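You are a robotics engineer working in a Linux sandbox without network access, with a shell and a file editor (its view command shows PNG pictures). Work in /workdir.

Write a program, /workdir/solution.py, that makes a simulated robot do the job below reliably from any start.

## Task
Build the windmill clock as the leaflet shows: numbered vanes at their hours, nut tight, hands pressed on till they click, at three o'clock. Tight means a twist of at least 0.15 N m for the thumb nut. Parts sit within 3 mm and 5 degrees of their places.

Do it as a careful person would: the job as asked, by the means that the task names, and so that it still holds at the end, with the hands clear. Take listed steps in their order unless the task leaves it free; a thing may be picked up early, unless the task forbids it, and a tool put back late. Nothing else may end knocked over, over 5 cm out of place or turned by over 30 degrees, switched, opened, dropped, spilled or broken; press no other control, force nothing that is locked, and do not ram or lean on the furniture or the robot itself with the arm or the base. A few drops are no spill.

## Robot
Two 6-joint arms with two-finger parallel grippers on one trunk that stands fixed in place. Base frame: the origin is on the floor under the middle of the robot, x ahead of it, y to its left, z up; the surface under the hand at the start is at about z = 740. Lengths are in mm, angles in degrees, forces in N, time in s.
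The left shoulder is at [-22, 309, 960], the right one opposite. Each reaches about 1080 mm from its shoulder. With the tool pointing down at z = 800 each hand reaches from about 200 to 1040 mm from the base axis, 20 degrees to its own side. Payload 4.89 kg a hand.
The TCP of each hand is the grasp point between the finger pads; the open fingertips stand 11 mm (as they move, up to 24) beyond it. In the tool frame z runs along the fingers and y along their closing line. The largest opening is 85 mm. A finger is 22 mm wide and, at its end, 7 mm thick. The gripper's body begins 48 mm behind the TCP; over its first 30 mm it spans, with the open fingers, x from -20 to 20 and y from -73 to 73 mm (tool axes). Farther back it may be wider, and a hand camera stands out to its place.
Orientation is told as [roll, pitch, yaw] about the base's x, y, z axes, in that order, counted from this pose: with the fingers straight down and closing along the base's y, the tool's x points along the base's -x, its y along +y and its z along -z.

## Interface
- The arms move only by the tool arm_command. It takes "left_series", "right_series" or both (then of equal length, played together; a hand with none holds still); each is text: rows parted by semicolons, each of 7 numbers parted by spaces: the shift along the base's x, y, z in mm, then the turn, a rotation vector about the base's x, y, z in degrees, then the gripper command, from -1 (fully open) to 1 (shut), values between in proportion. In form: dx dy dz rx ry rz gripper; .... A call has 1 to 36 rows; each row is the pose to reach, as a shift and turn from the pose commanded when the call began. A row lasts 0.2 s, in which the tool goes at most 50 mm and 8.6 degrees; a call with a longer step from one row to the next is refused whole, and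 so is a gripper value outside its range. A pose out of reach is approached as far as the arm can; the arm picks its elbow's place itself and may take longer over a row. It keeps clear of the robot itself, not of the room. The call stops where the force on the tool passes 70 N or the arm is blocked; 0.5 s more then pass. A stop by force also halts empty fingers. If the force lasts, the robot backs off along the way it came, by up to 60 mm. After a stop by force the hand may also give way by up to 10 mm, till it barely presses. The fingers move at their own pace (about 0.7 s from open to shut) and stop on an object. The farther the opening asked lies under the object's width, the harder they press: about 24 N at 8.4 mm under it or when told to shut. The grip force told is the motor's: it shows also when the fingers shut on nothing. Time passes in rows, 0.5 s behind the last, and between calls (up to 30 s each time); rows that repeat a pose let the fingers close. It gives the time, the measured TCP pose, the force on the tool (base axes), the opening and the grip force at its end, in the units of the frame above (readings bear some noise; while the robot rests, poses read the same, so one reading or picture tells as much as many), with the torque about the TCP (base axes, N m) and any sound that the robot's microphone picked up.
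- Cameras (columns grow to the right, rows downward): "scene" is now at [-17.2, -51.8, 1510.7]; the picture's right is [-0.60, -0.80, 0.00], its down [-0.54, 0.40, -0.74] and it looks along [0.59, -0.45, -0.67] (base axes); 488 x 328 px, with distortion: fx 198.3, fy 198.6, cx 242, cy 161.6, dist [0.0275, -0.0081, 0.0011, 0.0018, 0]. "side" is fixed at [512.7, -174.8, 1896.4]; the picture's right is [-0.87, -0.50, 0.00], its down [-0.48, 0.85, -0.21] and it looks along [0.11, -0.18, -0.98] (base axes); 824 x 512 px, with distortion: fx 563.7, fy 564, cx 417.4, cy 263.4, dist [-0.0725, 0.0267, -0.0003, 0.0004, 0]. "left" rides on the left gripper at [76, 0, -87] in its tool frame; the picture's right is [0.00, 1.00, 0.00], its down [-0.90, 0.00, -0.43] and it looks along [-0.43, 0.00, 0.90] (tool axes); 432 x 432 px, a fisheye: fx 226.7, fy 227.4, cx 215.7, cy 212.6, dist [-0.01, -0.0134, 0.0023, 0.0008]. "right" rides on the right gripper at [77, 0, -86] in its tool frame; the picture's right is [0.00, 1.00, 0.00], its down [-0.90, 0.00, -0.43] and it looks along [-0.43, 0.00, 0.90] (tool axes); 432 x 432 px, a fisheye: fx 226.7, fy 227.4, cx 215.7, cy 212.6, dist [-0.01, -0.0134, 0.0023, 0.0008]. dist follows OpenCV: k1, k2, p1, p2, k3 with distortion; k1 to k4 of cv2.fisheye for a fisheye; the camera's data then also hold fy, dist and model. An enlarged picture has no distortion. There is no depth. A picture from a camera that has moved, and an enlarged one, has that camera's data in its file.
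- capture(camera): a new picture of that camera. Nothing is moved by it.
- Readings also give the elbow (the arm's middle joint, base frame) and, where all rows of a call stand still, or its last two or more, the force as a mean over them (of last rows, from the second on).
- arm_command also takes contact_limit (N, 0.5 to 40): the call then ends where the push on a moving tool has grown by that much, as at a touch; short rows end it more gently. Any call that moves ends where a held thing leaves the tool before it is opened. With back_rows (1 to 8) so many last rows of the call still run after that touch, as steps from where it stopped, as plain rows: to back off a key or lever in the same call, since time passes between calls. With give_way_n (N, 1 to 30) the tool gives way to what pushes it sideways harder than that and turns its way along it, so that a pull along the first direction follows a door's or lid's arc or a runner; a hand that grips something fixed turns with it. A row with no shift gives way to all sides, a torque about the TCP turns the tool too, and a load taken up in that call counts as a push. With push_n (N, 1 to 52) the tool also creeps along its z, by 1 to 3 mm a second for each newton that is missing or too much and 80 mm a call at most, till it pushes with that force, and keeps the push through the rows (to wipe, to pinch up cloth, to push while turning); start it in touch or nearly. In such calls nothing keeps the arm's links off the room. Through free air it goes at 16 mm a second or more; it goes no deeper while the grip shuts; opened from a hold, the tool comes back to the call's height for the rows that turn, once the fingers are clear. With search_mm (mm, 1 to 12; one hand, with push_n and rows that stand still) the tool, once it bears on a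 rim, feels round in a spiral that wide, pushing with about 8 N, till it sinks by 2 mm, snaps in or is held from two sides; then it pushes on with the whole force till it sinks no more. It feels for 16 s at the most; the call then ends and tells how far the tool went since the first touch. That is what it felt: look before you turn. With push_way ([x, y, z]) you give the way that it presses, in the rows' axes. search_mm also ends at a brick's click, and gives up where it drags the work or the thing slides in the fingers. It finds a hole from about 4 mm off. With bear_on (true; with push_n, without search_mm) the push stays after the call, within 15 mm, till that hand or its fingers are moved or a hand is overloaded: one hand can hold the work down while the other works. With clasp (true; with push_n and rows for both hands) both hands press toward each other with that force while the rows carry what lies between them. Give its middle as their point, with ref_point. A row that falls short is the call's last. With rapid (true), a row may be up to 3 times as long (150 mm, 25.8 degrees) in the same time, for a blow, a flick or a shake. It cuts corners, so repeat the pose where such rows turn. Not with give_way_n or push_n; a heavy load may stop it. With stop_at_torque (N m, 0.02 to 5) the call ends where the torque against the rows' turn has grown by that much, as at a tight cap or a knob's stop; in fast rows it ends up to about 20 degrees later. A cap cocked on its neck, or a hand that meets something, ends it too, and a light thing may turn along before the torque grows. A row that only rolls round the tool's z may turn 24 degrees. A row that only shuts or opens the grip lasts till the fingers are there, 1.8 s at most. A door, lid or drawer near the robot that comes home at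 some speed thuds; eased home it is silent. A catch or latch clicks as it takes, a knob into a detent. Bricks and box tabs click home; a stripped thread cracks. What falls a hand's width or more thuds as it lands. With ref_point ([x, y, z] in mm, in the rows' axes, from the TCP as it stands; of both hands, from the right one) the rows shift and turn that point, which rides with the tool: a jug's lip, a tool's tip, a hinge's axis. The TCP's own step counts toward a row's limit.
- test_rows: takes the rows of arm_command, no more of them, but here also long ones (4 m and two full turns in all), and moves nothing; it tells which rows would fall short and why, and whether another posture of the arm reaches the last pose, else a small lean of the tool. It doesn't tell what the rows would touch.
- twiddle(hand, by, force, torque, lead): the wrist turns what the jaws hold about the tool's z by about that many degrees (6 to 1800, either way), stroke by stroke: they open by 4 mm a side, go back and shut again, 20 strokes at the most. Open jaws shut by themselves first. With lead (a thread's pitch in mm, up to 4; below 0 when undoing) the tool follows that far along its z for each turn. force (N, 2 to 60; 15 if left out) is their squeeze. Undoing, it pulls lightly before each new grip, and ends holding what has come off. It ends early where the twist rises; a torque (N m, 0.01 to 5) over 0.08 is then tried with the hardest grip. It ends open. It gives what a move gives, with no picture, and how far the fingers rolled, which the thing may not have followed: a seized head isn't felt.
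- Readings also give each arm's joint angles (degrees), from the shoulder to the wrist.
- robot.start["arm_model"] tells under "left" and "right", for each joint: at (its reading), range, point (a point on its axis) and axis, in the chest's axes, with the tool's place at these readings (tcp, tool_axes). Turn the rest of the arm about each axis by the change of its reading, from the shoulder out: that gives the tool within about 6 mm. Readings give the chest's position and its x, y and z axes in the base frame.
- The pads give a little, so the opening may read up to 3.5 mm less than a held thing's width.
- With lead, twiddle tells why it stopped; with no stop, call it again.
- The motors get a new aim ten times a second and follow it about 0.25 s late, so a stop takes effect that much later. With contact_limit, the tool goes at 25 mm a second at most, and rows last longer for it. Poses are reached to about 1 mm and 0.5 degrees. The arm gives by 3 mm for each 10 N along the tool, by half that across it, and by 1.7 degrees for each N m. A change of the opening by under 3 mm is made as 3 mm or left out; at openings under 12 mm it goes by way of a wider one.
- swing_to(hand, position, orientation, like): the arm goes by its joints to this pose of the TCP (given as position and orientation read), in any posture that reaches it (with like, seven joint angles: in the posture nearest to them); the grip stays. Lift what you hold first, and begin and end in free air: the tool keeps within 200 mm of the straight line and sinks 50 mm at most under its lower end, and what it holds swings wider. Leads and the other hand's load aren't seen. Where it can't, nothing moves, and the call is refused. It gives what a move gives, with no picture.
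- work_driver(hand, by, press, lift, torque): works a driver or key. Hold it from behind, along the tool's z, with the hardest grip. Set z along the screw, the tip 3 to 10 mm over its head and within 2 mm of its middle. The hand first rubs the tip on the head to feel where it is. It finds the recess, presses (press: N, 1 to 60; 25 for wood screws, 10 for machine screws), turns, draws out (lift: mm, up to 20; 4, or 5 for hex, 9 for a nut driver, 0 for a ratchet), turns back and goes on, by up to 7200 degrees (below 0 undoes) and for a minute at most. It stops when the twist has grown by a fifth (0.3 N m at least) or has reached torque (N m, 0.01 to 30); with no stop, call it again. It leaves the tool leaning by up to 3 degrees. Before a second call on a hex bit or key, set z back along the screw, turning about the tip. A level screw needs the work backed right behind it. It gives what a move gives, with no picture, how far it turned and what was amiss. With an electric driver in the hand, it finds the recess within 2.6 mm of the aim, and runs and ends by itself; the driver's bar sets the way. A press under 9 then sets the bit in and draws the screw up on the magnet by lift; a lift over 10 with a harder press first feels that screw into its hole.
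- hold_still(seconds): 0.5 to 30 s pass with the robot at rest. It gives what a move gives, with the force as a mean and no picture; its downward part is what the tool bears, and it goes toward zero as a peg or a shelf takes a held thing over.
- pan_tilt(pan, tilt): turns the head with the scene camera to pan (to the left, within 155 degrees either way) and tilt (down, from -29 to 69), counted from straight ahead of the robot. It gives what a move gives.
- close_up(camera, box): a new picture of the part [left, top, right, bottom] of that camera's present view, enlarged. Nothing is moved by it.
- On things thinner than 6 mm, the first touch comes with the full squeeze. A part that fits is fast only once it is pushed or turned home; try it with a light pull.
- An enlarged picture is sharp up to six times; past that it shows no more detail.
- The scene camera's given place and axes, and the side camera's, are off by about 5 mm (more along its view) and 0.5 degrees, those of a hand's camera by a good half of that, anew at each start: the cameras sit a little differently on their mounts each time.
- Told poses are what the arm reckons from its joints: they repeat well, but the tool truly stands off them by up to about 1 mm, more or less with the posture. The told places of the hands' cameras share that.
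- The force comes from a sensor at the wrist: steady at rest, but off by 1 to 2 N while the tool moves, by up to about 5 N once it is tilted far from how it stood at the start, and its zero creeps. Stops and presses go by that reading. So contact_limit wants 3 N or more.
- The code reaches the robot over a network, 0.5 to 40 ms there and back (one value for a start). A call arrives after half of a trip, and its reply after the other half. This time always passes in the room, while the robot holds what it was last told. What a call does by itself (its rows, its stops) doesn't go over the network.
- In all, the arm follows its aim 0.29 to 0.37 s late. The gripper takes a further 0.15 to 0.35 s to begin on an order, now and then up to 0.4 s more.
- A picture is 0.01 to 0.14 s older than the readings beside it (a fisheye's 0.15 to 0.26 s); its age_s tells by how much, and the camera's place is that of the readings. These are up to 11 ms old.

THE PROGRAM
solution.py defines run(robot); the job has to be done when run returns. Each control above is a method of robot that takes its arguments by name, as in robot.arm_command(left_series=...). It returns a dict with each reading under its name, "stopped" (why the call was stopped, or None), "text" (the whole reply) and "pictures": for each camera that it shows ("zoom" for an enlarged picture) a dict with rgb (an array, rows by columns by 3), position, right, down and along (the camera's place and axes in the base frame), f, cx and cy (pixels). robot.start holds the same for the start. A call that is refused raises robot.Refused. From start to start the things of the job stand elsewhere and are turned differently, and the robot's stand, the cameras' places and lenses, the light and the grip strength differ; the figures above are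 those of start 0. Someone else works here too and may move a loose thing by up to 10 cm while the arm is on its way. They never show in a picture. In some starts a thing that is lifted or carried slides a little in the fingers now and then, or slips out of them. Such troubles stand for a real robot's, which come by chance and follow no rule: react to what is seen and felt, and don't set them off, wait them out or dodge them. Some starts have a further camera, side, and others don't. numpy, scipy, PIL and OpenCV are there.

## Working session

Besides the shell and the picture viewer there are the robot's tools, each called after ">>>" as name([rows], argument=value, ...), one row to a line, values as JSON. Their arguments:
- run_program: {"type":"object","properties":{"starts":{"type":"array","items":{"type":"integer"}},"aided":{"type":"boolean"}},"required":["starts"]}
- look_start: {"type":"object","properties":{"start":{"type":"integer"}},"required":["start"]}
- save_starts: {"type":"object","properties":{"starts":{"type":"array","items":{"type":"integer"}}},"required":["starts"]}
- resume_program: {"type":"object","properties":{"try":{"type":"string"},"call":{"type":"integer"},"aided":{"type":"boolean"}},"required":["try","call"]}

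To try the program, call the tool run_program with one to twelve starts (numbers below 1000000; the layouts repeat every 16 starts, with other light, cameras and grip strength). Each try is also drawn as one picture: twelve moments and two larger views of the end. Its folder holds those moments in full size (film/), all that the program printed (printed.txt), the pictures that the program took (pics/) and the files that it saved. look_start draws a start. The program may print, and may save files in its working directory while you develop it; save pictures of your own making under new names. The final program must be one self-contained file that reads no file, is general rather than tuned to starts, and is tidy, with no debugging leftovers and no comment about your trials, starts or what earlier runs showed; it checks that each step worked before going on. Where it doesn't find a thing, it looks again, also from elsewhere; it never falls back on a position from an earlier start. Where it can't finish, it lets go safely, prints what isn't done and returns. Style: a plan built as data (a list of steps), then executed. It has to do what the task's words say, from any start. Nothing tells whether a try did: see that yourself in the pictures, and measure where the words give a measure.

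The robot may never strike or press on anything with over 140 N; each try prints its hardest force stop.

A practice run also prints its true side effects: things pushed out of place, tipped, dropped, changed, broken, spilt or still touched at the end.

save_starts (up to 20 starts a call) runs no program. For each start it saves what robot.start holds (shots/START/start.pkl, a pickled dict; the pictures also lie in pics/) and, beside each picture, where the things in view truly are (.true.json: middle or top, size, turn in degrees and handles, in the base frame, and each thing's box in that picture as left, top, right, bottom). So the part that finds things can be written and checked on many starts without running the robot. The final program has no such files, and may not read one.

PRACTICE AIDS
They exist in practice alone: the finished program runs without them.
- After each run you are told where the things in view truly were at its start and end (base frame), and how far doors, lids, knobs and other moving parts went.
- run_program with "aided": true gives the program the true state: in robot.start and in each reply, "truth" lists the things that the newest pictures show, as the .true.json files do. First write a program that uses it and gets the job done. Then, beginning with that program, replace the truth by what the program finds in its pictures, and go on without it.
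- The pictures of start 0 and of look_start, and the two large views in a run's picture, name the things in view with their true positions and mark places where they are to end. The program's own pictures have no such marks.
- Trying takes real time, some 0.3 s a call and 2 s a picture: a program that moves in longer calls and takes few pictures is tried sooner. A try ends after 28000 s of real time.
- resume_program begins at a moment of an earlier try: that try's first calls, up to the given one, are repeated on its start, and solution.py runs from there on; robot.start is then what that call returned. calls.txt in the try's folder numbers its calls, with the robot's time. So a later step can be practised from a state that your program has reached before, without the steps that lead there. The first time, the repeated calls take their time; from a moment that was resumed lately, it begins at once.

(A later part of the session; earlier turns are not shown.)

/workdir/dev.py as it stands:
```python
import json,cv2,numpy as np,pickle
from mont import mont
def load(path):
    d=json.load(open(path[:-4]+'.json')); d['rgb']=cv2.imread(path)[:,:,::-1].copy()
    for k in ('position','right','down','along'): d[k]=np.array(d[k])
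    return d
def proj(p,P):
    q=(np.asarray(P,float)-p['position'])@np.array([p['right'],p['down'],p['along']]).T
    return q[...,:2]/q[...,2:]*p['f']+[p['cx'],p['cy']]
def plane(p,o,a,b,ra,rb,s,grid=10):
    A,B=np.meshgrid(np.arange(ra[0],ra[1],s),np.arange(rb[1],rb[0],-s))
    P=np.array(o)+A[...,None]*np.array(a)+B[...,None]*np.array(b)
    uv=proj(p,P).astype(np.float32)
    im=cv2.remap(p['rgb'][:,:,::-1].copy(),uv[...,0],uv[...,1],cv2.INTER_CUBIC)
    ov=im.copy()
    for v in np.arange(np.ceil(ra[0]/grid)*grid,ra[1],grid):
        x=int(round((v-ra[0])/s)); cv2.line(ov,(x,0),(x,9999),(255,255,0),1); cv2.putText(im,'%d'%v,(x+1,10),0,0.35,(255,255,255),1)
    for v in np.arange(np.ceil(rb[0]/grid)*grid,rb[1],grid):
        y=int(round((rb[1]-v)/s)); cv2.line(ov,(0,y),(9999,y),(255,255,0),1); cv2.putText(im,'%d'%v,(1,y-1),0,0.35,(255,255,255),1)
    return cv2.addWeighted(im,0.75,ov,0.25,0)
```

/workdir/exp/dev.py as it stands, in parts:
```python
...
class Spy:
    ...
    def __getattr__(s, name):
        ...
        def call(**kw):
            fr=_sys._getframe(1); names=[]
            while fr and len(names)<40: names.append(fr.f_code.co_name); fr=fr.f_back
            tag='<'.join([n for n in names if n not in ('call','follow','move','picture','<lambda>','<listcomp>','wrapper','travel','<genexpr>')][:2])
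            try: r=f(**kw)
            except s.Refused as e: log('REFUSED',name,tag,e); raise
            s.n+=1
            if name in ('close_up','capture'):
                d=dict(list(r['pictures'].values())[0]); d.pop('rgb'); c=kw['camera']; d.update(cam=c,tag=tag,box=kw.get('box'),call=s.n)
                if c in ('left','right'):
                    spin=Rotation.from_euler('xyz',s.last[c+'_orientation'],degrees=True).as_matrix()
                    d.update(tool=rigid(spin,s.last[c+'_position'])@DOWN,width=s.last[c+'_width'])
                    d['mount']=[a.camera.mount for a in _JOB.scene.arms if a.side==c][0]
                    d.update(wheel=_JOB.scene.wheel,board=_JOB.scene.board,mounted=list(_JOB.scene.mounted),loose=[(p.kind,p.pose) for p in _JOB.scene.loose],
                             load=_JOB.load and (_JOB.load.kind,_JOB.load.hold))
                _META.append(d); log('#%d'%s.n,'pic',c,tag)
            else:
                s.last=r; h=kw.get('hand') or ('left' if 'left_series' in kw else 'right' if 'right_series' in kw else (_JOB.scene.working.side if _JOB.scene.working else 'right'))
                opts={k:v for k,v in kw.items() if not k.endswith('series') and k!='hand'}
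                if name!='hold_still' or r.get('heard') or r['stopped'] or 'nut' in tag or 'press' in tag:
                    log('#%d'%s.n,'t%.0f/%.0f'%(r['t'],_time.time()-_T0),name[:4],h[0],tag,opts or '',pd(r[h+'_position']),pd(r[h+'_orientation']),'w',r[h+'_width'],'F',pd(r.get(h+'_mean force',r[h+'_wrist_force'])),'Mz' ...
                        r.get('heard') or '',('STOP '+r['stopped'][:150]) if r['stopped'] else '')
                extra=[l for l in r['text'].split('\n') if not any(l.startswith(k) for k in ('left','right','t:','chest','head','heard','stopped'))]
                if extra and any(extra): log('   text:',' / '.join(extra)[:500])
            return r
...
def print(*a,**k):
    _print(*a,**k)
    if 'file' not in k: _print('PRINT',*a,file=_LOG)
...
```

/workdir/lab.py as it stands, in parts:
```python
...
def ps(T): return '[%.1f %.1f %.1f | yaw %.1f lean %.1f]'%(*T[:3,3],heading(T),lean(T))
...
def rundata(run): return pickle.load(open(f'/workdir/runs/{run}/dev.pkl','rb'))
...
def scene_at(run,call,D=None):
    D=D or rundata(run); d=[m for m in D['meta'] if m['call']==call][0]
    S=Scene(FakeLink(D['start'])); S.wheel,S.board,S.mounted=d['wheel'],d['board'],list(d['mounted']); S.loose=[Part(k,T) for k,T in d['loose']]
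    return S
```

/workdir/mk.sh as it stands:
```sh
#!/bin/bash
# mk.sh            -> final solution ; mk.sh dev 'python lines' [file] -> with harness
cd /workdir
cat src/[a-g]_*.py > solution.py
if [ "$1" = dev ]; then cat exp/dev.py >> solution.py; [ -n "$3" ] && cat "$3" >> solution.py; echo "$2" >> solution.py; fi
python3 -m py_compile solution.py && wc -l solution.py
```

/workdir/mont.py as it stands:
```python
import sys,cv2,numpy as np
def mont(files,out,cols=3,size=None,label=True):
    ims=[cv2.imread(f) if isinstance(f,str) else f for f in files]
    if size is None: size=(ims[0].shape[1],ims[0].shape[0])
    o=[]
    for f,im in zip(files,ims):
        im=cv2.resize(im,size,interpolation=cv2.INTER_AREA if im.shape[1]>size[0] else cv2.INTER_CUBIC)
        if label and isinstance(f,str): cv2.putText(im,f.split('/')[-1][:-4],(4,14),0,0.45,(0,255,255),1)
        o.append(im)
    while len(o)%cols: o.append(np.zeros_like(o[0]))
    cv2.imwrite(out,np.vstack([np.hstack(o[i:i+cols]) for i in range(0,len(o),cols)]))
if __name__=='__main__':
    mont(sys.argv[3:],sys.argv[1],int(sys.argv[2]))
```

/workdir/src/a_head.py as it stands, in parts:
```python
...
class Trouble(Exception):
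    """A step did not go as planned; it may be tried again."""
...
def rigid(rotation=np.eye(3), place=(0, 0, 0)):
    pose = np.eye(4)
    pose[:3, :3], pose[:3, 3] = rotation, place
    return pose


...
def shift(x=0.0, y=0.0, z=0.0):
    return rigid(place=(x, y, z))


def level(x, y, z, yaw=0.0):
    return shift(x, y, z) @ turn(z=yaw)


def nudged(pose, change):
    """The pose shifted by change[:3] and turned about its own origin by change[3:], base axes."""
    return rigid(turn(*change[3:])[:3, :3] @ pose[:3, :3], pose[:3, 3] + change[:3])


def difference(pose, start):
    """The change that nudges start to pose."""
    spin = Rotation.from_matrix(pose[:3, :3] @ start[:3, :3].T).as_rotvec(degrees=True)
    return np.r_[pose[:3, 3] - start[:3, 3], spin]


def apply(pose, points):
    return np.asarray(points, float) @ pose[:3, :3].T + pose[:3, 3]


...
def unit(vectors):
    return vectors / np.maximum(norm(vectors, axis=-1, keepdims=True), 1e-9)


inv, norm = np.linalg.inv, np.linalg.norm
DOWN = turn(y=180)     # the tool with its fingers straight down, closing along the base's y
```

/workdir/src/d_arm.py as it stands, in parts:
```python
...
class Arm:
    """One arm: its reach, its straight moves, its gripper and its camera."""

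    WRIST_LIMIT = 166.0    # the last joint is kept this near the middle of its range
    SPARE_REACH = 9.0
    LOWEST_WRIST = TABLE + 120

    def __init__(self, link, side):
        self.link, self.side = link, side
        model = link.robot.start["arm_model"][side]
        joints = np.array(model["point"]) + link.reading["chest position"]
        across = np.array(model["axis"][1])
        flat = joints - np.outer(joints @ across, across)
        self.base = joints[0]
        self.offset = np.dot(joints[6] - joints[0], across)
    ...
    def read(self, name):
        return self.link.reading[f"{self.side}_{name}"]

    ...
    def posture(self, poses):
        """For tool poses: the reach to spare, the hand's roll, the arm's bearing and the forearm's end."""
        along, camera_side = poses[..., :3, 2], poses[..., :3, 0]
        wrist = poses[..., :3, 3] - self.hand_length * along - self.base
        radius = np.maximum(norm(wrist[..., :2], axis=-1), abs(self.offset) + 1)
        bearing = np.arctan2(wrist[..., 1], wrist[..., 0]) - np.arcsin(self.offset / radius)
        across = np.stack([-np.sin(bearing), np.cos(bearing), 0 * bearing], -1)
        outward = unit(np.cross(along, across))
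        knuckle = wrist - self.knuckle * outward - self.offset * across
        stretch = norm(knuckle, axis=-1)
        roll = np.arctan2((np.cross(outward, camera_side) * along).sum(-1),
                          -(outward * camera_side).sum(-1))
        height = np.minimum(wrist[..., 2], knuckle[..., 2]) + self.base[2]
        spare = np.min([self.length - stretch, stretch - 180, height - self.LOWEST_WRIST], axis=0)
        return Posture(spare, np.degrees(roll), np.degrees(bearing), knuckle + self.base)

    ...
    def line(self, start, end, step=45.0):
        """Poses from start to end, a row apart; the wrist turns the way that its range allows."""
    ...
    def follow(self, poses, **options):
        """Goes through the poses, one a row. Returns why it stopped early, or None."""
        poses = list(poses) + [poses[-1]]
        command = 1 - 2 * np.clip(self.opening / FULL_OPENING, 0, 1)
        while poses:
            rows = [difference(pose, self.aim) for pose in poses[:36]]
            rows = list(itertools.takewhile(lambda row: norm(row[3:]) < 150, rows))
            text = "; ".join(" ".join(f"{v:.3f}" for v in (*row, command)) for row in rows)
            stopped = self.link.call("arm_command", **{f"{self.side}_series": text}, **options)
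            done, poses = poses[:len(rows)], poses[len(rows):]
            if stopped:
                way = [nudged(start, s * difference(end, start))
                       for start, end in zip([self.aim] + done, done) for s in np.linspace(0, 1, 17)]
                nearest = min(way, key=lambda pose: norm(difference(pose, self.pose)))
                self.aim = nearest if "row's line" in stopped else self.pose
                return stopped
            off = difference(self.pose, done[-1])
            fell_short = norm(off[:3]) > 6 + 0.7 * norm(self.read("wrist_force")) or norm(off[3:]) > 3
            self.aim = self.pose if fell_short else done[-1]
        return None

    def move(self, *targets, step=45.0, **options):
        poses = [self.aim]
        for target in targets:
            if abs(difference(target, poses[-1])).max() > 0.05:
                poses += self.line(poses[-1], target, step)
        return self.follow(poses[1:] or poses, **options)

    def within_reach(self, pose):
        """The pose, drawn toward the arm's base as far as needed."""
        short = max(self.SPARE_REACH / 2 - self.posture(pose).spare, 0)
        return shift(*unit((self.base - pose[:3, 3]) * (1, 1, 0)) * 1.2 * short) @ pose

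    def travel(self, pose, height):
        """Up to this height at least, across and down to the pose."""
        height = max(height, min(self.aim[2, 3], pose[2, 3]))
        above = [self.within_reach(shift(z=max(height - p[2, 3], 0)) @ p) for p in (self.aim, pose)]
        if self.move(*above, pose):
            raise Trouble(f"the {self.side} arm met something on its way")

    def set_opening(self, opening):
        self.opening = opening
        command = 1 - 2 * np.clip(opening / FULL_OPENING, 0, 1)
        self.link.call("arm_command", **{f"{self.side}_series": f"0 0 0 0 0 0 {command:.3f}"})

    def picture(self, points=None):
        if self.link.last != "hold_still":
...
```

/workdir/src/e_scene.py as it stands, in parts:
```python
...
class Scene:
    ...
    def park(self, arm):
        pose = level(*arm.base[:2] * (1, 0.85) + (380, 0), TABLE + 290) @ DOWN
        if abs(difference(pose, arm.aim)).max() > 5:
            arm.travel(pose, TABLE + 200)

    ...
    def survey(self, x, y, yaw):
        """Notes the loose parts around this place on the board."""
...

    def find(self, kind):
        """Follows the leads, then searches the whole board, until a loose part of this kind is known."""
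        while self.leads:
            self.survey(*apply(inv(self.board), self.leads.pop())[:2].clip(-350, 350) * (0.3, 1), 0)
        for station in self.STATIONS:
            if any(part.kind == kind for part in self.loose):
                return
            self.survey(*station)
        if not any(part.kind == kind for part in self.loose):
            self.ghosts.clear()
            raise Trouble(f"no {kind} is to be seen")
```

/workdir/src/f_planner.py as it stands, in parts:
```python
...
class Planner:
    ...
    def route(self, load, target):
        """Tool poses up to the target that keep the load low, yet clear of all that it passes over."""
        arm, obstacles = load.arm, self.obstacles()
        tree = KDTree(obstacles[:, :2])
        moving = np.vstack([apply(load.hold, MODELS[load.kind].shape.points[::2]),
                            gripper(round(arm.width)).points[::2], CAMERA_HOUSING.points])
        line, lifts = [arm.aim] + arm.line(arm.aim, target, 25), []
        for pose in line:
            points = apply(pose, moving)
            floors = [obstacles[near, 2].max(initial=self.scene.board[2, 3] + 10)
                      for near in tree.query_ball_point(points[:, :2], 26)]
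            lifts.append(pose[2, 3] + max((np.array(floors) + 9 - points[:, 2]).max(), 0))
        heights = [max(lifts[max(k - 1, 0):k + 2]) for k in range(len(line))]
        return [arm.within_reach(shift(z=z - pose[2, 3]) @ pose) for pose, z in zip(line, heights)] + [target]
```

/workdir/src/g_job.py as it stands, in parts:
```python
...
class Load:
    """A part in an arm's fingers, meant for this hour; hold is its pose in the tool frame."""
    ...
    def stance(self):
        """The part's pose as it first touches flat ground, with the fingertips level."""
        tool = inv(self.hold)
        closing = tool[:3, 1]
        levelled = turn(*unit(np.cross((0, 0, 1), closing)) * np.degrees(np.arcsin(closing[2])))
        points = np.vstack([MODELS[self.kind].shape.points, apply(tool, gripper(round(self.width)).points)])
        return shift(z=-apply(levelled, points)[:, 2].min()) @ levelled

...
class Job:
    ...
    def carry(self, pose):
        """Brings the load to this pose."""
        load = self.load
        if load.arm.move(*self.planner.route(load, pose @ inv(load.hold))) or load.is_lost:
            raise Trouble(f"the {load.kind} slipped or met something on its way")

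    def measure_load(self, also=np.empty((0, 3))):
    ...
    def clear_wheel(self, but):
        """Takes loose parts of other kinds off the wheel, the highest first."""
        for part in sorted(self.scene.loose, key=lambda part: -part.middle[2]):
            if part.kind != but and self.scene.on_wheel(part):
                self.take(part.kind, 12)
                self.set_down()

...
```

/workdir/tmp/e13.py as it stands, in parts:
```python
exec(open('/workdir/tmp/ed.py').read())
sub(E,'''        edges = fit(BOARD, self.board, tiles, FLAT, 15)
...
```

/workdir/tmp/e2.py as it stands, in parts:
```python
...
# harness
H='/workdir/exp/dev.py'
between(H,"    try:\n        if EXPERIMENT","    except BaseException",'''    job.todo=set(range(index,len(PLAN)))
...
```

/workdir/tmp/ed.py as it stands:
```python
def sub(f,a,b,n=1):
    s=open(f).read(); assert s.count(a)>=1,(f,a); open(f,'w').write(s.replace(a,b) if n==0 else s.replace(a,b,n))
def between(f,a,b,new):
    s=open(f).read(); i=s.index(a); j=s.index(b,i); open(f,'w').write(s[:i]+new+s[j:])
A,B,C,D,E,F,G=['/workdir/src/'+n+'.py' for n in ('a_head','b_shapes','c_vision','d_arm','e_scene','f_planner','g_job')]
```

```bash
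cd /workdir && cat > tmp/q11.py <<'EOF'
from lab import *
R='045_start154'; D=rundata(R)
m=D['start']['arm_model']['right']
print(m['range']); print(m['at'])
for k in sorted(D['states'])[-3:]:
    r=D['states'][k]['reading']; print(k,r['right_joint angles'],r['right_position'],r['right_orientation'],r['right_elbow'],r['left_position'],r['left_elbow']); print(r['text'])
EOF
python3 < tmp/q11.py; sed -n '255,266p' runs/045_start154/calls.txt | cut -c1-1500
```

```text
[[-170.0, 170.0], [-95.0, 112.0], [0.0, 0.0], [2.0, 164.0], [-66.0, 273.0], [-170.0, 170.0], [-175.0, 175.0]]
[-73.46, -9.38, 0.0, 106.51, 97.22, 90.0, -73.53]
253 [-17.0, 24.4, 0.0, 106.0, 131.0, 89.3, 149.0] [651.8, -458.0, 851.9] [-0.3, 0.9, -166.0] [230.0, -464.9, 1347.0] [440.0, 356.7, 1030.5] [-55.1, 391.0, 1368.1]
t: 397.9
left_position: [440.0, 356.7, 1030.5]
left_orientation: [0.0, 0.0, 0.1]
left_wrist_force: [-0.1, 0.4, -0.3]
left_mean force: [-0.06, 0.43, -0.18]
left_torque: [-0.07, -0.01, -0.01]
left_width: 85.1
left_grasp_force: 0.0
left_joint angles: [-10.9, -16.2, 0.0, 120.3, 104.1, 90.0, -10.8]
left_elbow: [-55.1, 391.0, 1368.1]
right_position: [651.8, -458.0, 851.9]
right_orientation: [-0.3, 0.9, -166.0]
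right_wrist_force: [0.2, -0.6, -1.3]
right_mean force: [-0.02, -0.57, -1.21]
right_torque: [0.09, 0.02, 0.0]
right_width: 48.8
right_grasp_force: 0.0
right_joint angles: [-17.0, 24.4, 0.0, 106.0, 131.0, 89.3, 149.0]
right_elbow: [230.0, -464.9, 1347.0]
chest position: [0.1, -0.1, 959.8]
chest axes: [[1.0, 0.0, 0.0], [0.0, 1.0, 0.0], [0.0, 0.0, 1.0]]
head pan, tilt: [-35.4, 51.0]
273 [-78.0, -1.1, 0.0, 159.8, 167.3, 76.8, 16.5] [301.0, -642.8, 801.5] [15.0, -4.5, -94.0] [64.9, -410.9, 1384.9] [440.5, 356.6, 1030.4] [-55.1, 391.0, 1368.1]
t: 424.9
left_position: [440.5, 356.6, 1030.4]
left_orientation: [0.0, 0.0, 0.1]
left_wrist_force: [0.3, 0.4, -0.2]
left_torque: [-0.06, 0.04, -0.01]
left_width: 85.1
left_grasp_force: 0.1
left_joint angles: [-10.9, -16.2, 0.0, 120.3, 104.1, 90.0, -10.8]
left_elbow: [-55.1, 391.0, 1368.1]
right_position: [301.0, -642.8, 801.5]
right_orientation: [15.0, -4.5, -94.0]
right_wrist_force: [-0.3, -0.6, -0.4]
right_torque: [0.08, -0.02, 0.01]
right_width: 26.0
right_grasp_force: 41.5
right_joint angles: [-78.0, -1.1, 0.0, 159.8, 167.3, 76.8, 16.5]
right_elbow: [64.9, -410.9, 1384.9]
right hand out of reach, approached as far as the arm can: row 2 (row 2: the arm would meet the robot's body; short by 6.0 mm and 1.0 degrees)
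right joints allow a turn about the tool's z of: [0.0, -190.0]
chest position: [0.1, -0.1, 959.8]
chest axes: [[1.0, 0.0, 0.0], [0.0, 1.0, 0.0], [0.0, 0.0, 1.0]]
head pan, tilt: [-35.4, 51.0]
276 [-11.1, -16.3, 0.0, 120.4, 104.2, 89.8, -11.6] [440.3, -357.2, 1030.2] [0.2, -0.1, 0.5] [-56.0, -390.0, 1368.0] [440.5, 356.7, 1030.4] [-55.1, 391.0, 1368.1]
t: 431.6
left_position: [440.5, 356.7, 1030.4]
left_orientation: [0.0, 0.0, 0.1]
left_wrist_force: [0.1, 0.6, 0.0]
left_torque: [-0.09, 0.02, -0.01]
left_width: 85.1
left_grasp_force: 0.0
left_joint angles: [-10.9, -16.2, 0.0, 120.3, 104.1, 90.0, -10.8]
left_elbow: [-55.1, 391.0, 1368.1]
right_position: [440.3, -357.2, 1030.2]
right_orientation: [0.2, -0.1, 0.5]
right_wrist_force: [-0.3, -0.7, -1.3]
right_torque: [0.09, -0.05, -0.01]
right_width: 26.0
right_grasp_force: 42.0
right_joint angles: [-11.1, -16.3, 0.0, 120.4, 104.2, 89.8, -11.6]
right_elbow: [-56.0, -390.0, 1368.0]
right joints allow a turn about the tool's z of: [180.0, -160.0]
chest position: [0.1, -0.1, 959.8]
chest axes: [[1.0, 0.0001, 0.0], [-0.0001, 1.0, 0.0], [0.0, 0.0, 1.0]]
head pan, tilt: [-35.4, 51.0]
255 402.9 s hold_still
256 402.9 s close_up
257 404.2 s arm_command
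258 406.1 s arm_command
259 407.6 s arm_command
260 409.6 s arm_command
261 410.9 s arm_command
262 412.1 s arm_command
263 413.2 s arm_command
264 414.4 s arm_command
265 415.5 s arm_command
266 416.8 s arm_command
```

View /workdir/runs/045_start154/film.png

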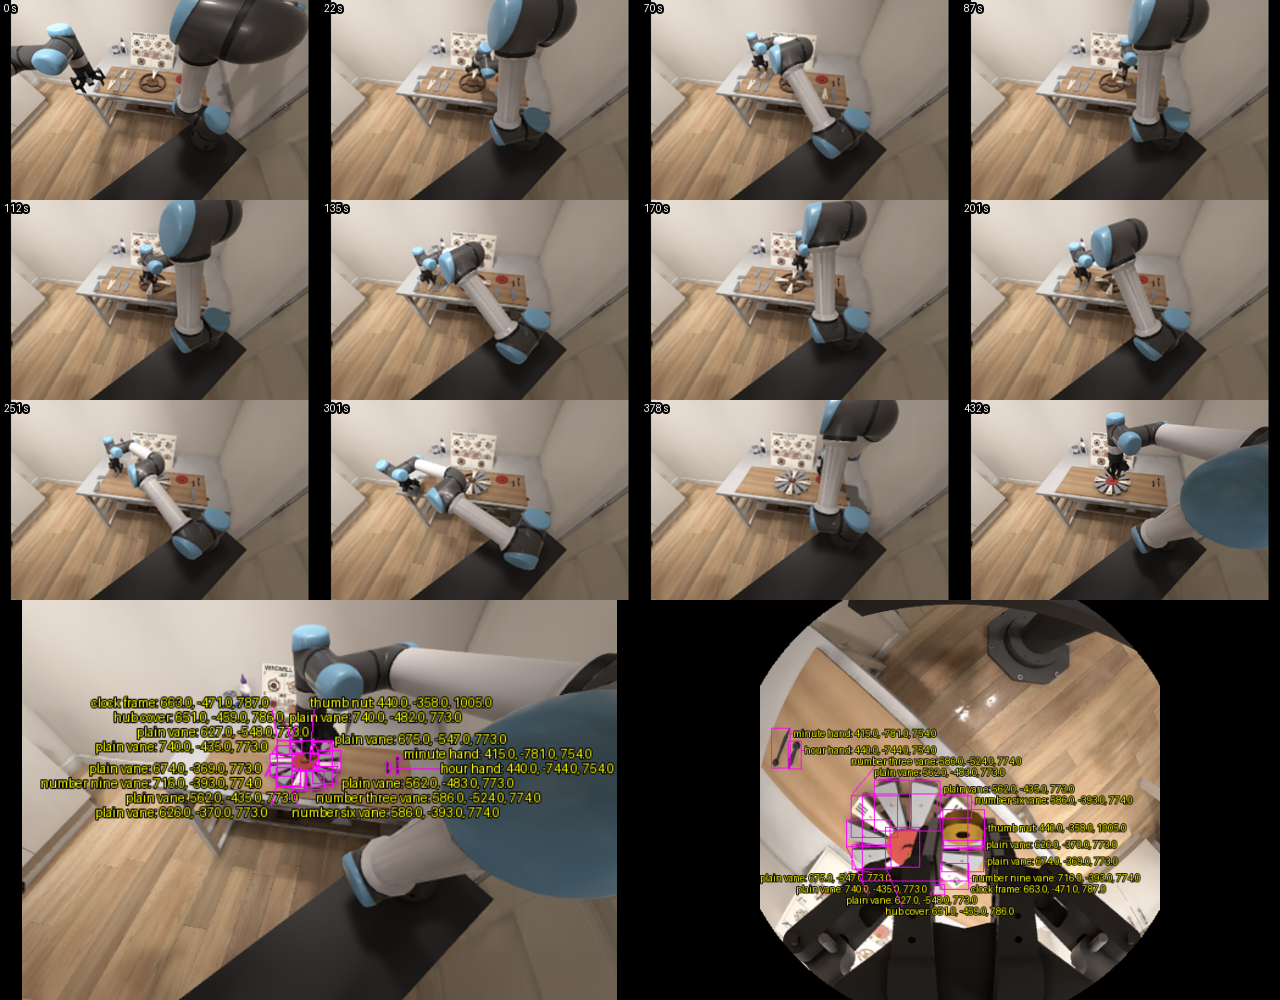

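```bash
cd /workdir && cat > tmp/q11.py <<'EOF'
from lab import *
R='045_start154'; D=rundata(R)
S=scene_at(R,256,D); a=S.arms[0]
print(a.base,a.offset,a.length,a.knuckle,a.hand_length)
print(np.round(D['start']['arm_model']['right']['point'],0))
def T(p,o): return rigid(Rotation.from_euler('xyz',o,degrees=True).as_matrix(),p)@DOWN
for p,o in (((243.6,-704.6,776),(13.9,12,-114.6)),((301,-642.8,801.5),(15,-4.5,-94))):
    P=a.posture(T(p,o)); print(P, norm(P.forearm-a.base))
st=D['states'][273]; hold=st['load'][3]
a.aim=T((243.6,-704.6,776),(13.9,12,-114.6))
class A2(Arm):
    width=26
a.__class__=A2
load=Load(a,'nut',12,hold)
tgt=shift(z=18)@level(421,-597.6,749.9,14.6)@load.stance@inv(hold)
for pose in [a.aim]+a.line(a.aim,tgt,25):
    P=a.posture(pose); print(ps(pose),'%.0f %.0f'%(P.spare,norm(P.forearm-a.base)))
EOF
python3 < tmp/q11.py
```

```text
[  60.1 -420.1  959.8] 134.02456000000004 817.0013383916596 100.14115037161199 241.90000000000003
[[  60. -420.    0.]
 [ 192. -381.    0.]
 [ 192. -381.    0.]
 [  47. -352.  419.]
 [ 158. -724.  371.]
 [ 280. -688.  371.]
 [ 308. -784.  271.]]
Posture(spare=np.float64(23.707783698502226), roll=np.float64(-20.573632498174792), bearing=np.float64(-94.52297179310267), forearm=array([  44.68003745, -615.02997869, 1016.90857467])) 203.70778369850217
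Posture(spare=np.float64(-33.1668682241139), roll=np.float64(-16.43720958608927), bearing=np.float64(-77.95589875874289), forearm=array([  88.08372127, -551.25657272, 1019.58991022])) 146.83313177588616
[243.6 -704.6 776.0 | yaw 65.4 lean 18.3] 24 204
[262.8 -691.8 778.2 | yaw 71.1 lean 17.1] 7 187
[282.0 -679.0 780.3 | yaw 76.6 lean 16.3] -6 174
[301.2 -666.1 782.5 | yaw 82.1 lean 16.0] -16 164
[320.4 -653.3 784.6 | yaw 87.6 lean 16.2] -21 159
[339.7 -640.5 786.8 | yaw 93.3 lean 16.9] -21 159
[358.9 -627.7 788.9 | yaw 99.3 lean 18.1] -17 163
[378.1 -614.8 791.1 | yaw 105.5 lean 19.7] -8 172
[397.3 -602.0 793.2 | yaw 112.1 lean 21.5] 4 184
[416.5 -589.2 795.4 | yaw 119.1 lean 23.5] 20 200
```

```bash
cd /workdir && cat > tmp/e14.py <<'EOF'
exec(open('/workdir/tmp/ed.py').read())
sub(D,'''    SPARE_REACH = 9.0
''','''    SPARE_REACH = 9.0
    FOLDED = 180.0         # the forearm's end comes no nearer to the shoulder
''')
sub(D,'stretch - 180,','stretch - self.FOLDED,')
between(D,'    def within_reach(self, pose):','    def set_opening','''    def within_reach(self, pose):
        """The pose, drawn toward the arm's base or pushed away from it as far as needed."""
        stretch = norm(self.posture(pose).forearm - self.base)
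        excess = stretch - stretch.clip(self.FOLDED, self.length - self.SPARE_REACH / 2)
        return shift(*unit((self.base - pose[:3, 3]) * (1, 1, 0)) * 1.2 * excess) @ pose

    def way(self, start, end, step=45.0):
        """Poses along a line from start to end, which bends where it would leave the arm's reach."""
        return [self.within_reach(pose) for pose in [start] + self.line(start, end, step)]

    def travel(self, pose, height):
        """Up to this height at least, across and down to the pose."""
        height = max(height, min(self.aim[2, 3], pose[2, 3]))
        above = [self.within_reach(shift(z=max(height - p[2, 3], 0)) @ p) for p in (self.aim, pose)]
        if self.move(*self.way(*above), pose):
            raise Trouble(f"the {self.side} arm met something on its way")

''')
sub(D,'''            self.aim = self.pose if fell_short else done[-1]
''','''            self.aim = self.pose if fell_short else done[-1]
            if fell_short and poses:
                return "the arm fell short"
''')
sub(D,'''                way = [nudged(start, s * difference(end, start))
                       for start, end in zip([self.aim] + done, done) for s in np.linspace(0, 1, 17)]
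                nearest = min(way, key''','''                passed = [nudged(start, s * difference(end, start))
                          for start, end in zip([self.aim] + done, done) for s in np.linspace(0, 1, 17)]
                nearest = min(passed, key''')
sub(F,'line, lifts = [arm.aim] + arm.line(arm.aim, target, 25), []','line, lifts = arm.way(arm.aim, target, 25), []')
sub(G,'''        if load.arm.move(*self.planner.route(load, pose @ inv(load.hold))) or load.is_lost:
            raise Trouble(f"the {load.kind} slipped or met something on its way")
''','''        stopped = load.arm.move(*self.planner.route(load, pose @ inv(load.hold)))
        if load.is_lost:
            raise Trouble(f"the {load.kind} slipped out of the fingers")
        if stopped or norm((load.pose - pose)[:3, 3]) > 15:
            self.scene.park(load.arm)      # the next try sets out from the open
            raise Trouble(f"the {load.kind} was held up on its way")
''')
EOF
python3 tmp/e14.py && python3 - <<'EOF'
exec(open('/workdir/tmp/ed.py').read())
sub('/workdir/exp/dev.py',"if not any(l.startswith(k) for k in ('left','right','t:','chest','head','heard','stopped'))]","if 'out of reach' in l or not any(l.startswith(k) for k in ('left','right','t:','chest','head','heard','stopped'))]")
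EOF
./mk.sh dev 'RESUME=("045_start154",253)'; sed -n '/^STEP 14/,/^STEP 15/p' runs/045_start152/log.txt | grep -v "pic \|fit track_board" | cut -c1-260 | head -120
```

```text
1915 solution.py
STEP 14 set cover (cover at 12) call 262
  == choose (('cover', 12), '[921.0 -265.2 749.5 | yaw 4.7 lean 0.0]', 'right', '[0.0 0.0 28.8 | yaw 30.0 lean 0.0]', 0.0, 40, 56, np.True_) cpu 0.0
#263 t433/708 arm_ l park<approach  (440.2 356.7 1029.5) (-0.1 -0.1 -0.3) w 48.8 F (0.9 -0.6 -0.1) Mz -0.01  
#264 t438/713 arm_ r approach<take  (920.5 -265.6 823.9) (0.0 0.1 -145.4) w 56.4 F (0.2 -0.2 -0.3) Mz 0.01  
  == examine ('cover', '[920.2 -265.7 748.6 | yaw 4.7 lean 0.1]', np.float64(0.71), '(-0.8 -0.5 -0.9 0.0 0.1 -0.0)') cpu 0.2
#267 t440/717 arm_ r take<bring  (919.8 -265.6 801.1) (0.0 0.1 -145.3) w 56.4 F (0.2 -0.3 0.2) Mz 0.01  
#268 t442/719 arm_ r take<bring {'contact_limit': 7} (919.9 -265.9 777.5) (0.0 0.1 -145.3) w 56.4 F (0.4 0.2 0.4) Mz 0.02  
#269 t443/722 arm_ r set_opening<take  (919.9 -265.9 777.6) (0.0 0.1 -145.3) w 40.0 F (0.4 0.1 0.5) Mz 0.02  
#270 t446/728 arm_ r carry<bring  (815.6 -30.7 860.4) (0.4 0.2 -121.8) w 0.0 F (0.2 -0.8 -0.1) Mz 0.01  STOP stopped in row 13 (right hand): the held thing left the tool; the commanded pose is now the measured one
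PRINT set cover (cover at 12): the cover slipped or met something on its way
#271 t448/729 arm_ r set_opening<let_go  (815.5 -30.2 860.3) (0.3 0.3 -121.8) w 49.2 F (0.1 -0.7 -0.4) Mz 0.02  
#272 t449/731 arm_ r let_go<free_hand  (815.8 -30.1 905.3) (0.3 0.3 -121.7) w 49.6 F (0.3 -0.4 0.1) Mz 0.0  
#273 t450/732 arm_ r view<find_wheel  (791.1 -45.5 958.5) (-0.1 0.0 -121.8) w 49.6 F (0.5 -0.5 -0.3) Mz -0.01  
  == find_wheel [807.9 -15.0 748.5 | yaw -0.3 lean 0.0] cpu 1.6
#276 t457/742 arm_ r view<amiss  (799.9 -41.6 941.9) (9.9 -17.5 -1.9) w 49.6 F (-1.6 -0.4 -0.3) Mz 0.02  
     fit track_wheel 4602 0.63 [808.7 -14.6 748.5 | yaw -0.4 lean 0.0] (0.8 0.4 0.0 0.0 -0.0 -0.0)
#290 t463/763 arm_ r view<amiss  (787.6 21.3 939.0) (-0.2 0.0 119.9) w 49.6 F (-0.1 0.4 0.2) Mz -0.01  
     fit track_wheel 4602 0.68 [808.2 -14.3 748.5 | yaw -0.3 lean 0.0] (-0.5 0.4 0.0 -0.0 -0.0 0.1)
#295 t468/771 arm_ r view<amiss  (787.9 -23.1 938.6) (0.1 0.0 -27.5) w 49.6 F (0.1 -0.1 -0.5) Mz -0.01  
#296 t472/773 arm_ r view<amiss  (787.9 -50.7 939.1) (0.0 0.0 -120.3) w 49.6 F (-0.2 -0.5 0.2) Mz 0.01  
     fit track_wheel 4602 0.69 [808.3 -14.8 748.5 | yaw -0.4 lean 0.0] (0.0 -0.6 0.0 -0.0 0.0 -0.1)
  == amiss [('plain', 2)] cpu 0.8
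PRINT set cover (cover at 12): not on their seats: plain at 2
#300 t474/777 arm_ r view<find_wheel  (791.1 -45.0 958.5) (0.0 0.0 -120.2) w 49.6 F (0.1 -0.1 0.3) Mz -0.03  
  == find_wheel [807.9 -14.9 748.5 | yaw -0.3 lean 0.0] cpu 1.5
#303 t481/785 arm_ r view<amiss  (799.7 -41.2 941.5) (9.9 -17.4 -1.7) w 49.6 F (-1.7 -0.2 -0.2) Mz 0.0  
     fit track_wheel 4338 0.64 [808.7 -14.7 748.5 | yaw -0.4 lean 0.0] (0.8 0.1 0.0 0.0 0.0 -0.0)
#316 t486/801 arm_ r view<amiss  (787.9 21.6 939.0) (-0.1 0.1 119.8) w 49.6 F (-0.9 -0.9 -0.2) Mz 0.0  
     fit track_wheel 4338 0.68 [808.4 -14.5 748.5 | yaw -0.3 lean 0.0] (-0.3 0.3 0.0 -0.0 -0.0 0.1)
  == amiss [] cpu 0.5
STEP 6 set vane (plain at 2) call 319
#320 t492/808 arm_ r view<survey  (771.6 -46.9 1151.1) (4.8 -9.0 -0.4) w 49.6 F (-0.9 0.2 -0.6) Mz -0.01  
  == survey ((np.float64(-8.204439182134115), np.float64(1.1589841063747208), 0), [('nut', '[734.7 -494.9 740.5 | yaw 14.2 lean 0.0]', np.float64(0.85)), ('hour hand', '[855.8 -365.4 749.5 | yaw 0.1 lean 0.0]', np.float64(0.8)), ('minute hand', '[856.6 -503.0 
#326 t511/841 arm_ r view<survey  (773.6 -61.9 1151.3) (4.8 -9.0 -0.3) w 49.6 F (-0.7 0.0 -0.4) Mz 0.0  
  == survey ((np.float64(-5.9022832071509015), np.float64(-14.457691675705288), 0), [('nut', '[734.7 -494.9 740.5 | yaw 14.2 lean 0.0]', np.float64(0.85)), ('hour hand', '[855.8 -365.4 749.5 | yaw 0.1 lean 0.0]', np.float64(0.8)), ('minute hand', '[856.6 -503.
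#332 t533/878 arm_ r view<survey  (841.7 -345.1 1156.5) (0.1 -0.2 -0.1) w 49.6 F (0.0 -0.2 -0.2) Mz 0.01  
  == survey ((0, -330, 0), [('nut', '[735.0 -495.1 739.5 | yaw 16.5 lean 0.0]', np.float64(0.88)), ('hour hand', '[856.1 -365.2 748.5 | yaw 0.1 lean 0.0]', np.float64(0.78)), ('minute hand', '[856.9 -502.9 748.5 | yaw 45.6 lean 0.0]', np.float64(0.67)), ('cove
#338 t550/906 arm_ r park<view  (440.2 -356.9 1029.4) (0.1 -0.2 -0.1) w 49.6 F (-0.3 0.2 -0.1) Mz 0.01  
#339 t553/908 arm_ l view<survey  (842.6 314.4 1156.7) (-0.1 -0.1 -0.3) w 48.8 F (1.0 0.0 -0.2) Mz -0.04  
  == survey ((0, 330, 0), [('nut', '[735.0 -495.1 739.5 | yaw 16.5 lean 0.0]', np.float64(0.88)), ('hour hand', '[856.1 -365.2 748.5 | yaw 0.1 lean 0.0]', np.float64(0.78)), ('minute hand', '[856.9 -502.9 748.5 | yaw 45.6 lean 0.0]', np.float64(0.67)), ('cover
#345 t567/932 arm_ l view<survey  (779.8 18.6 1151.2) (-5.0 -8.6 0.3) w 48.8 F (2.2 0.3 0.1) Mz -0.06  
  == survey ((0, 0, 0), [('nut', '[735.0 -495.1 739.5 | yaw 16.5 lean 0.0]', np.float64(0.88)), ('hour hand', '[856.1 -365.2 748.5 | yaw 0.1 lean 0.0]', np.float64(0.78)), ('minute hand', '[856.9 -502.9 748.5 | yaw 45.6 lean 0.0]', np.float64(0.67)), ('cover',
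#351 t587/965 arm_ l park<view  (439.8 356.3 1030.1) (-0.3 -0.1 -0.4) w 48.8 F (1.2 -0.2 0.1) Mz -0.03  
#352 t590/968 arm_ r view<survey  (804.5 -445.6 1150.3) (-10.0 0.6 90.1) w 49.6 F (-1.1 -0.7 -0.7) Mz 0.03  
  == survey ((40, -440, 90), [('nut', '[734.6 -494.6 739.5 | yaw 107.8 lean 0.0]', np.float64(0.9)), ('hour hand', '[856.1 -364.5 748.5 | yaw -0.2 lean 0.0]', np.float64(0.78)), ('minute hand', '[857.5 -504.8 748.5 | yaw 47.8 lean 0.0]', np.float64(0.7)), ('co
#358 t603/989 arm_ r park<view  (440.2 -357.0 1030.1) (-0.2 0.1 0.0) w 49.6 F (1.0 -0.6 -0.4) Mz 0.0  
#359 t606/993 arm_ l view<survey  (804.7 428.7 1150.7) (-9.9 -0.3 89.8) w 48.8 F (1.2 0.2 0.5) Mz -0.02  
  == survey ((40, 440, 90), [('nut', '[734.6 -494.6 739.5 | yaw 107.8 lean 0.0]', np.float64(0.9)), ('hour hand', '[856.1 -364.5 748.5 | yaw -0.2 lean 0.0]', np.float64(0.78)), ('minute hand', '[857.5 -504.8 748.5 | yaw 47.8 lean 0.0]', np.float64(0.7)), ('cov
#365 t618/1015 arm_ l park<view  (439.8 356.5 1029.8) (-0.2 0.0 -0.5) w 48.8 F (1.5 -0.3 -0.2) Mz 0.0  
#366 t622/1019 arm_ r view<survey  (769.5 -179.6 1150.7) (-9.6 -3.0 90.0) w 49.6 F (-1.1 -0.8 -0.5) Mz 0.03  
  == survey ((0, -150, 90), [('nut', '[734.6 -494.6 739.5 | yaw 107.8 lean 0.0]', np.float64(0.9)), ('hour hand', '[855.7 -364.8 748.5 | yaw 0.3 lean 0.0]', np.float64(0.87)), ('cover', '[835.0 -67.4 775.1 | yaw 89.7 lean 1.1]', np.float64(0.72)), ('minute han
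#372 t637/1048 arm_ r park<view  (440.0 -356.9 1030.0) (-0.1 0.1 0.0) w 49.6 F (0.1 -0.4 0.3) Mz -0.01  
#373 t640/1052 arm_ l view<survey  (770.6 165.3 1150.3) (-9.5 3.2 89.1) w 48.8 F (2.1 0.8 0.5) Mz -0.07  
  == survey ((0, 150, 90), [('nut', '[734.6 -494.6 739.5 | yaw 107.8 lean 0.0]', np.float64(0.9)), ('hour hand', '[855.7 -364.8 748.5 | yaw 0.3 lean 0.0]', np.float64(0.87)), ('minute hand', '[857.5 -504.8 748.5 | yaw 47.8 lean 0.0]', np.float64(0.7)), ('cover
PRINT set vane (plain at 2): no plain is to be seen
#379 t655/1082 arm_ l view<find_wheel  (808.2 19.3 958.6) (0.0 -0.2 89.6) w 48.8 F (1.0 0.9 0.2) Mz -0.02  
  == find_wheel [809.4 -14.5 748.5 | yaw -0.4 lean 0.0] cpu 1.6
#382 t661/1090 arm_ l view<amiss  (800.7 13.4 942.2) (-10.3 -17.5 0.8) w 48.8 F (3.4 0.7 1.2) Mz -0.13  
     fit track_wheel 4338 0.64 [808.9 -14.7 748.5 | yaw -0.5 lean 0.0] (-0.5 -0.2 -0.0 -0.0 -0.0 -0.1)
#395 t666/1105 arm_ l view<amiss  (788.6 20.2 939.6) (0.1 0.1 119.1) w 48.8 F (1.5 0.4 -0.7) Mz -0.01  
     fit track_wheel 4338 0.67 [809.2 -14.2 748.5 | yaw -0.4 lean 0.0] (0.3 0.5 -0.0 -0.0 -0.0 0.1)
#400 t672/1114 arm_ l view<amiss  (788.5 -22.6 939.4) (0.0 -0.1 -27.8) w 48.8 F (1.0 0.3 0.0) Mz -0.02  
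#401 t676/1118 arm_ l view<amiss  (787.7 -49.2 940.0) (0.0 -0.1 -120.9) w 48.8 F (0.5 0.2 -1.1) Mz -0.03  
     fit track_wheel 4338 0.70 [808.8 -14.6 748.5 | yaw -0.4 lean 0.0] (-0.4 -0.4 -0.0 -0.0 0.0 -0.0)
  == amiss [('III', 3)] cpu 0.8
PRINT set vane (plain at 2): not on their seats: III at 3
#406 t678/1124 arm_ l view<find_wheel  (791.3 -44.0 958.4) (0.0 -0.1 -120.8) w 48.8 F (1.1 0.0 -0.9) Mz -0.02  
  == find_wheel [808.8 -14.4 748.5 | yaw -0.4 lean 0.0] cpu 1.6
#409 t684/1133 arm_ l view<amiss  (799.8 14.0 942.4) (-10.1 -17.4 0.8) w 48.8 F (2.7 0.3 0.9) Mz -0.09  
     fit track_wheel 4074 0.64 [809.2 -14.9 748.5 | yaw -0.5 lean 0.0] (0.4 -0.5 -0.0 -0.0 -0.0 -0.1)
#421 t690/1148 arm_ l view<amiss  (788.6 20.4 939.7) (-0.1 0.1 119.1) w 48.8 F (0.7 -0.7 -0.3) Mz -0.04  
     fit track_wheel 4074 0.68 [809.2 -14.4 748.5 | yaw -0.4 lean 0.0] (-0.0 0.5 -0.0 -0.0 -0.0 0.1)
#425 t696/1156 arm_ l view<amiss  (787.8 -22.9 939.0) (-0.2 -0.1 -27.8) w 48.8 F (1.0 0.8 -0.1) Mz -0.02  
#426 t699/1159 arm_ l view<amiss  (787.9 -49.4 938.8) (-0.2 -0.1 -120.6) w 48.8 F (0.9 0.0 0.0) Mz 0.01  
     fit track_wheel 4074 0.72 [809.0 -14.5 748.5 | yaw -0.4 lean 0.0] (-0.2 -0.1 -0.0 -0.0 0.0 -0.0)
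  == amiss [] cpu 0.7
STEP 2 set vane (III at 3) call 429
#430 t704/1166 arm_ l view<survey  (773.0 20.2 1151.8) (-4.9 -8.9 0.0) w 48.8 F (2.6 0.5 -0.2) Mz -0.06  
  == survey ((np.float64(-8.608889603663998), np.float64(0.3648600833711608), 0), [('nut', '[734.6 -494.6 739.5 | yaw 107.8 lean 0.0]', np.float64(0.9)), ('hour hand', '[855.7 -364.8 748.5 | yaw 0.3 lean 0.0]', np.float64(0.87)), ('minute hand', '[857.5 -504.8
  == choose (('cover', 12), '[835.7 -70.7 774.8 | yaw 5.1 lean 0.8]', 'right', '[0.0 0.0 28.8 | yaw 30.0 lean 0.0]', 0.0, 40, 56, np.True_) cpu 0.0
#436 t727/1206 arm_ l park<approach  (439.0 356.6 1030.3) (-0.1 -0.1 -0.4) w 48.8 F (1.2 -0.2 -0.9) Mz -0.01  
#437 t732/1211 arm_ r approach<take  (834.6 -69.7 849.2) (0.7 0.2 -144.7) w 56.4 F (0.0 -0.1 0.1) Mz 0.02  
  == examine ('cover', '[834.0 -69.7 777.6 | yaw 10.0 lean 0.3]', np.float64(0.68), '(-1.7 1.0 2.9 -0.1 0.9 4.9)') cpu 1.8
  == choose (('cover', 12), '[834.0 -69.7 777.6 | yaw 10.0 lean 0.3]', 'right', '[0.0 0.0 28.8 | yaw 30.0 lean 0.0]', 0.0, 40, 56, np.True_) cpu 0.0
#440 t736/1219 arm_ r approach<take  (834.0 -68.6 851.8) (0.1 -0.4 -140.1) w 56.4 F (0.4 -0.4 -0.4) Mz 0.02  
  == examine ('cover', '[834.1 -69.6 778.1 | yaw 10.0 lean 0.2]', np.float64(0.68), '(0.1 0.1 0.5 0.1 -0.0 0.0)') cpu 1.9
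#443 t740/1227 arm_ r take<clear_wheel  (833.8 -68.9 831.0) (0.1 -0.4 -140.1) w 56.4 F (0.0 -0.1 -0.3) Mz 0.0  
#444 t742/1229 arm_ r take<clear_wheel {'contact_limit': 7} (833.9 -68.8 807.1) (0.1 -0.4 -140.1) w 56.4 F (0.2 -0.8 0.0) Mz 0.02  
#445 t744/1235 arm_ r set_opening<take  (833.9 -68.9 807.1) (0.0 -0.4 -140.1) w 38.0 F (0.2 -0.7 0.0) Mz 0.02  
  == free_spot [937.3 -195.1 748.5 | yaw 179.9 lean 0.0] cpu 0.3
#446 t749/1246 arm_ r carry<set_down  (923.4 -178.3 815.7) (0.0 0.1 6.6) w 38.0 F (0.1 -0.4 -0.3) Mz 0.0  
#447 t751/1249 arm_ r carry<set_down  (937.3 -195.4 795.8) (0.0 -0.2 29.8) w 38.0 F (-0.4 -0.5 -0.8) Mz 0.02  
#448 t753/1255 arm_ r set_down<clear_wheel {'contact_limit': 4} (937.3 -195.4 778.0) (0.0 -0.1 29.8) w 38.0 F (-0.1 -0.1 0.2) Mz 0.04  STOP stopped in row 9 (right hand): the force on the tool changed by as much as was asked; the commanded pose now lies on the
#449 t754/1258 arm_ r set_opening<let_go  (937.3 -195.4 778.0) (0.0 -0.1 29.8) w 47.2 F (-0.2 -0.3 0.2) Mz 0.02  
#450 t756/1259 arm_ r let_go<set_down  (937.5 -195.3 822.9) (0.0 -0.2 29.8) w 47.2 F (0.3 -0.4 -1.4) Mz 0.01  
#451 t759/1262 arm_ r view<survey  (844.2 -344.2 1156.5) (0.0 0.0 0.0) w 47.2 F (-0.2 0.0 -1.2) Mz 0.02  
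  == survey ((0, -330, 0), [('III', '[808.2 -107.5 770.1 | yaw -90.6 lean 1.4]', np.float64(0.9)), ('nut', '[734.6 -495.3 739.5 | yaw 15.8 lean 0.0]', np.float64(0.85)), ('plain', '[854.5 -94.2 769.8 | yaw -60.4 lean 0.6]', np.float64(0.79)), ('cover', '[938.4
  == choose (('III', 3), '[808.2 -107.5 770.1 | yaw -90.6 lean 1.4]', 'right', '[24.0 0.0 23.3 | yaw 180.0 lean 0.0]', 2.25, 42, 58, np.True_) cpu 0.0
#457 t775/1290 arm_ r approach<take  (809.5 -131.1 838.6) (-1.6 0.0 -90.3) w 58.4 F (0.2 -0.5 -0.2) Mz 0.02  
  == examine ('III', '[807.8 -107.3 768.9 | yaw -90.6 lean 0.1]', np.float64(0.91), '(-0.4 0.2 -1.1 0.1 -1.3 -0.0)') cpu 0.2
#460 t777/1295 arm_ r take<bring  (807.6 -131.3 816.2) (0.0 -0.1 -90.8) w 58.4 F (-0.1 -0.2 -0.3) Mz 0.02  
#461 t779/1297 arm_ r take<bring {'contact_limit': 7} (807.9 -131.2 792.0) (0.0 -0.1 -90.8) w 58.4 F (0.1 -0.8 -0.4) Mz 0.02  
#462 t781/1302 arm_ r set_opening<take  (807.9 -131.3 792.2) (0.0 -0.1 -90.7) w 42.8 F (0.1 -0.8 -0.4) Mz 0.01  
#463 t782/1304 arm_ r carry<bring  (808.2 -130.0 810.2) (0.0 -0.1 -90.8) w 42.8 F (-0.1 -0.7 -0.4) Mz 0.0  
     fit measure_load 264 0.88 [808.0 -105.8 786.9 | yaw -90.2 lean 0.1] (-0.2 0.3 0.0 0.0 -0.0 0.5)
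     fit track_wheel 4074 0.71 [808.0 -14.5 748.5 | yaw -0.3 lean 0.0] (-0.9 -0.1 0.0 -0.0 -0.0 0.1)
#466 t786/1312 arm_ r settle<set_vane {'contact_limit': 9} (808.0 -130.6 791.9) (-0.1 -0.1 -90.7) w 42.8 F (-0.6 -0.8 4.5) Mz 0.04  
  == settle 0.2 cpu 0.0
#467 t788/1316 arm_ r set_opening<let_go  (808.0 -130.7 791.9) (-0.1 -0.1 -90.8) w 52.4 F (0.2 -0.6 0.1) Mz 0.03  
#468 t789/1317 arm_ r let_go<release  (807.7 -130.6 835.3) (0.0 0.0 -90.8) w 52.4 F (-0.2 -0.5 -0.8) Mz 0.01  
     fit track_wheel 4074 0.73 [808.5 -14.8 748.5 | yaw -0.3 lean 0.0] (0.4 -0.2 0.0 -0.0 -0.0 0.0)
STEP 6 set vane (plain at 2) call 470
  == choose (('plain', 2), '[854.5 -94.2 769.8 | yaw -60.4 lean 0.6]', 'right', '[24.0 0.0 23.3 | yaw 180.0 lean 0.0]', 2.25, 42, 58, np.True_) cpu 0.0
#471 t792/1322 arm_ r approach<take  (866.1 -114.9 838.4) (0.6 -0.2 -60.3) w 58.4 F (-0.5 -0.3 -0.4) Mz 0.02  
  == examine ('plain', '[854.1 -94.1 768.6 | yaw -60.3 lean 0.5]', np.float64(0.88), '(-0.5 0.0 -1.1 -0.4 0.3 0.0)') cpu 0.2
#474 t794/1325 arm_ r take<bring  (865.9 -115.0 816.4) (-0.1 -0.4 -60.3) w 58.4 F (-0.3 -0.2 -0.2) Mz 0.02  
#475 t796/1327 arm_ r take<bring {'contact_limit': 7} (865.9 -114.8 791.5) (-0.1 -0.4 -60.3) w 58.4 F (0.2 -0.3 -0.2) Mz 0.03  
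#476 t798/1331 arm_ r set_opening<take  (866.0 -115.0 791.7) (-0.1 -0.4 -60.4) w 42.8 F (0.3 -0.4 -0.2) Mz 0.03  
#477 t800/1333 arm_ r carry<bring  (866.3 -115.2 808.6) (-0.1 0.2 -60.4) w 42.8 F (0.3 -0.6 -0.2) Mz -0.01  
     fit measure_load 264 0.85 [853.8 -94.1 785.9 | yaw -60.6 lean 0.2] (-0.4 0.0 -0.0 0.0 0.0 -0.3)
```

```bash
cd /workdir && cat > tmp/e15.py <<'EOF'
exec(open('/workdir/tmp/ed.py').read())
sub(E,'''    def find(self, kind):
        """Follows the leads, then searches the whole board, until a loose part of this kind is known."""
        while self.leads:
            self.survey(*apply(inv(self.board), self.leads.pop())[:2].clip(-350, 350) * (0.3, 1), 0)
''','''    def follow_leads(self):
        while self.leads:
            self.survey(*apply(inv(self.board), self.leads.pop())[:2].clip(-350, 350) * (0.3, 1), 0)

    def find(self, kind):
        """Follows the leads, then searches the whole board, until a loose part of this kind is known."""
        self.follow_leads()
''')
sub(G,'''        """Takes loose parts of other kinds off the wheel, the highest first."""
''','''        """Takes loose parts of other kinds off the wheel, the highest first."""
        self.scene.follow_leads()
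''')
EOF
python3 tmp/e15.py && ./mk.sh dev 'RESUME=("045_start154",253)'
```

```text
1919 solution.py
```

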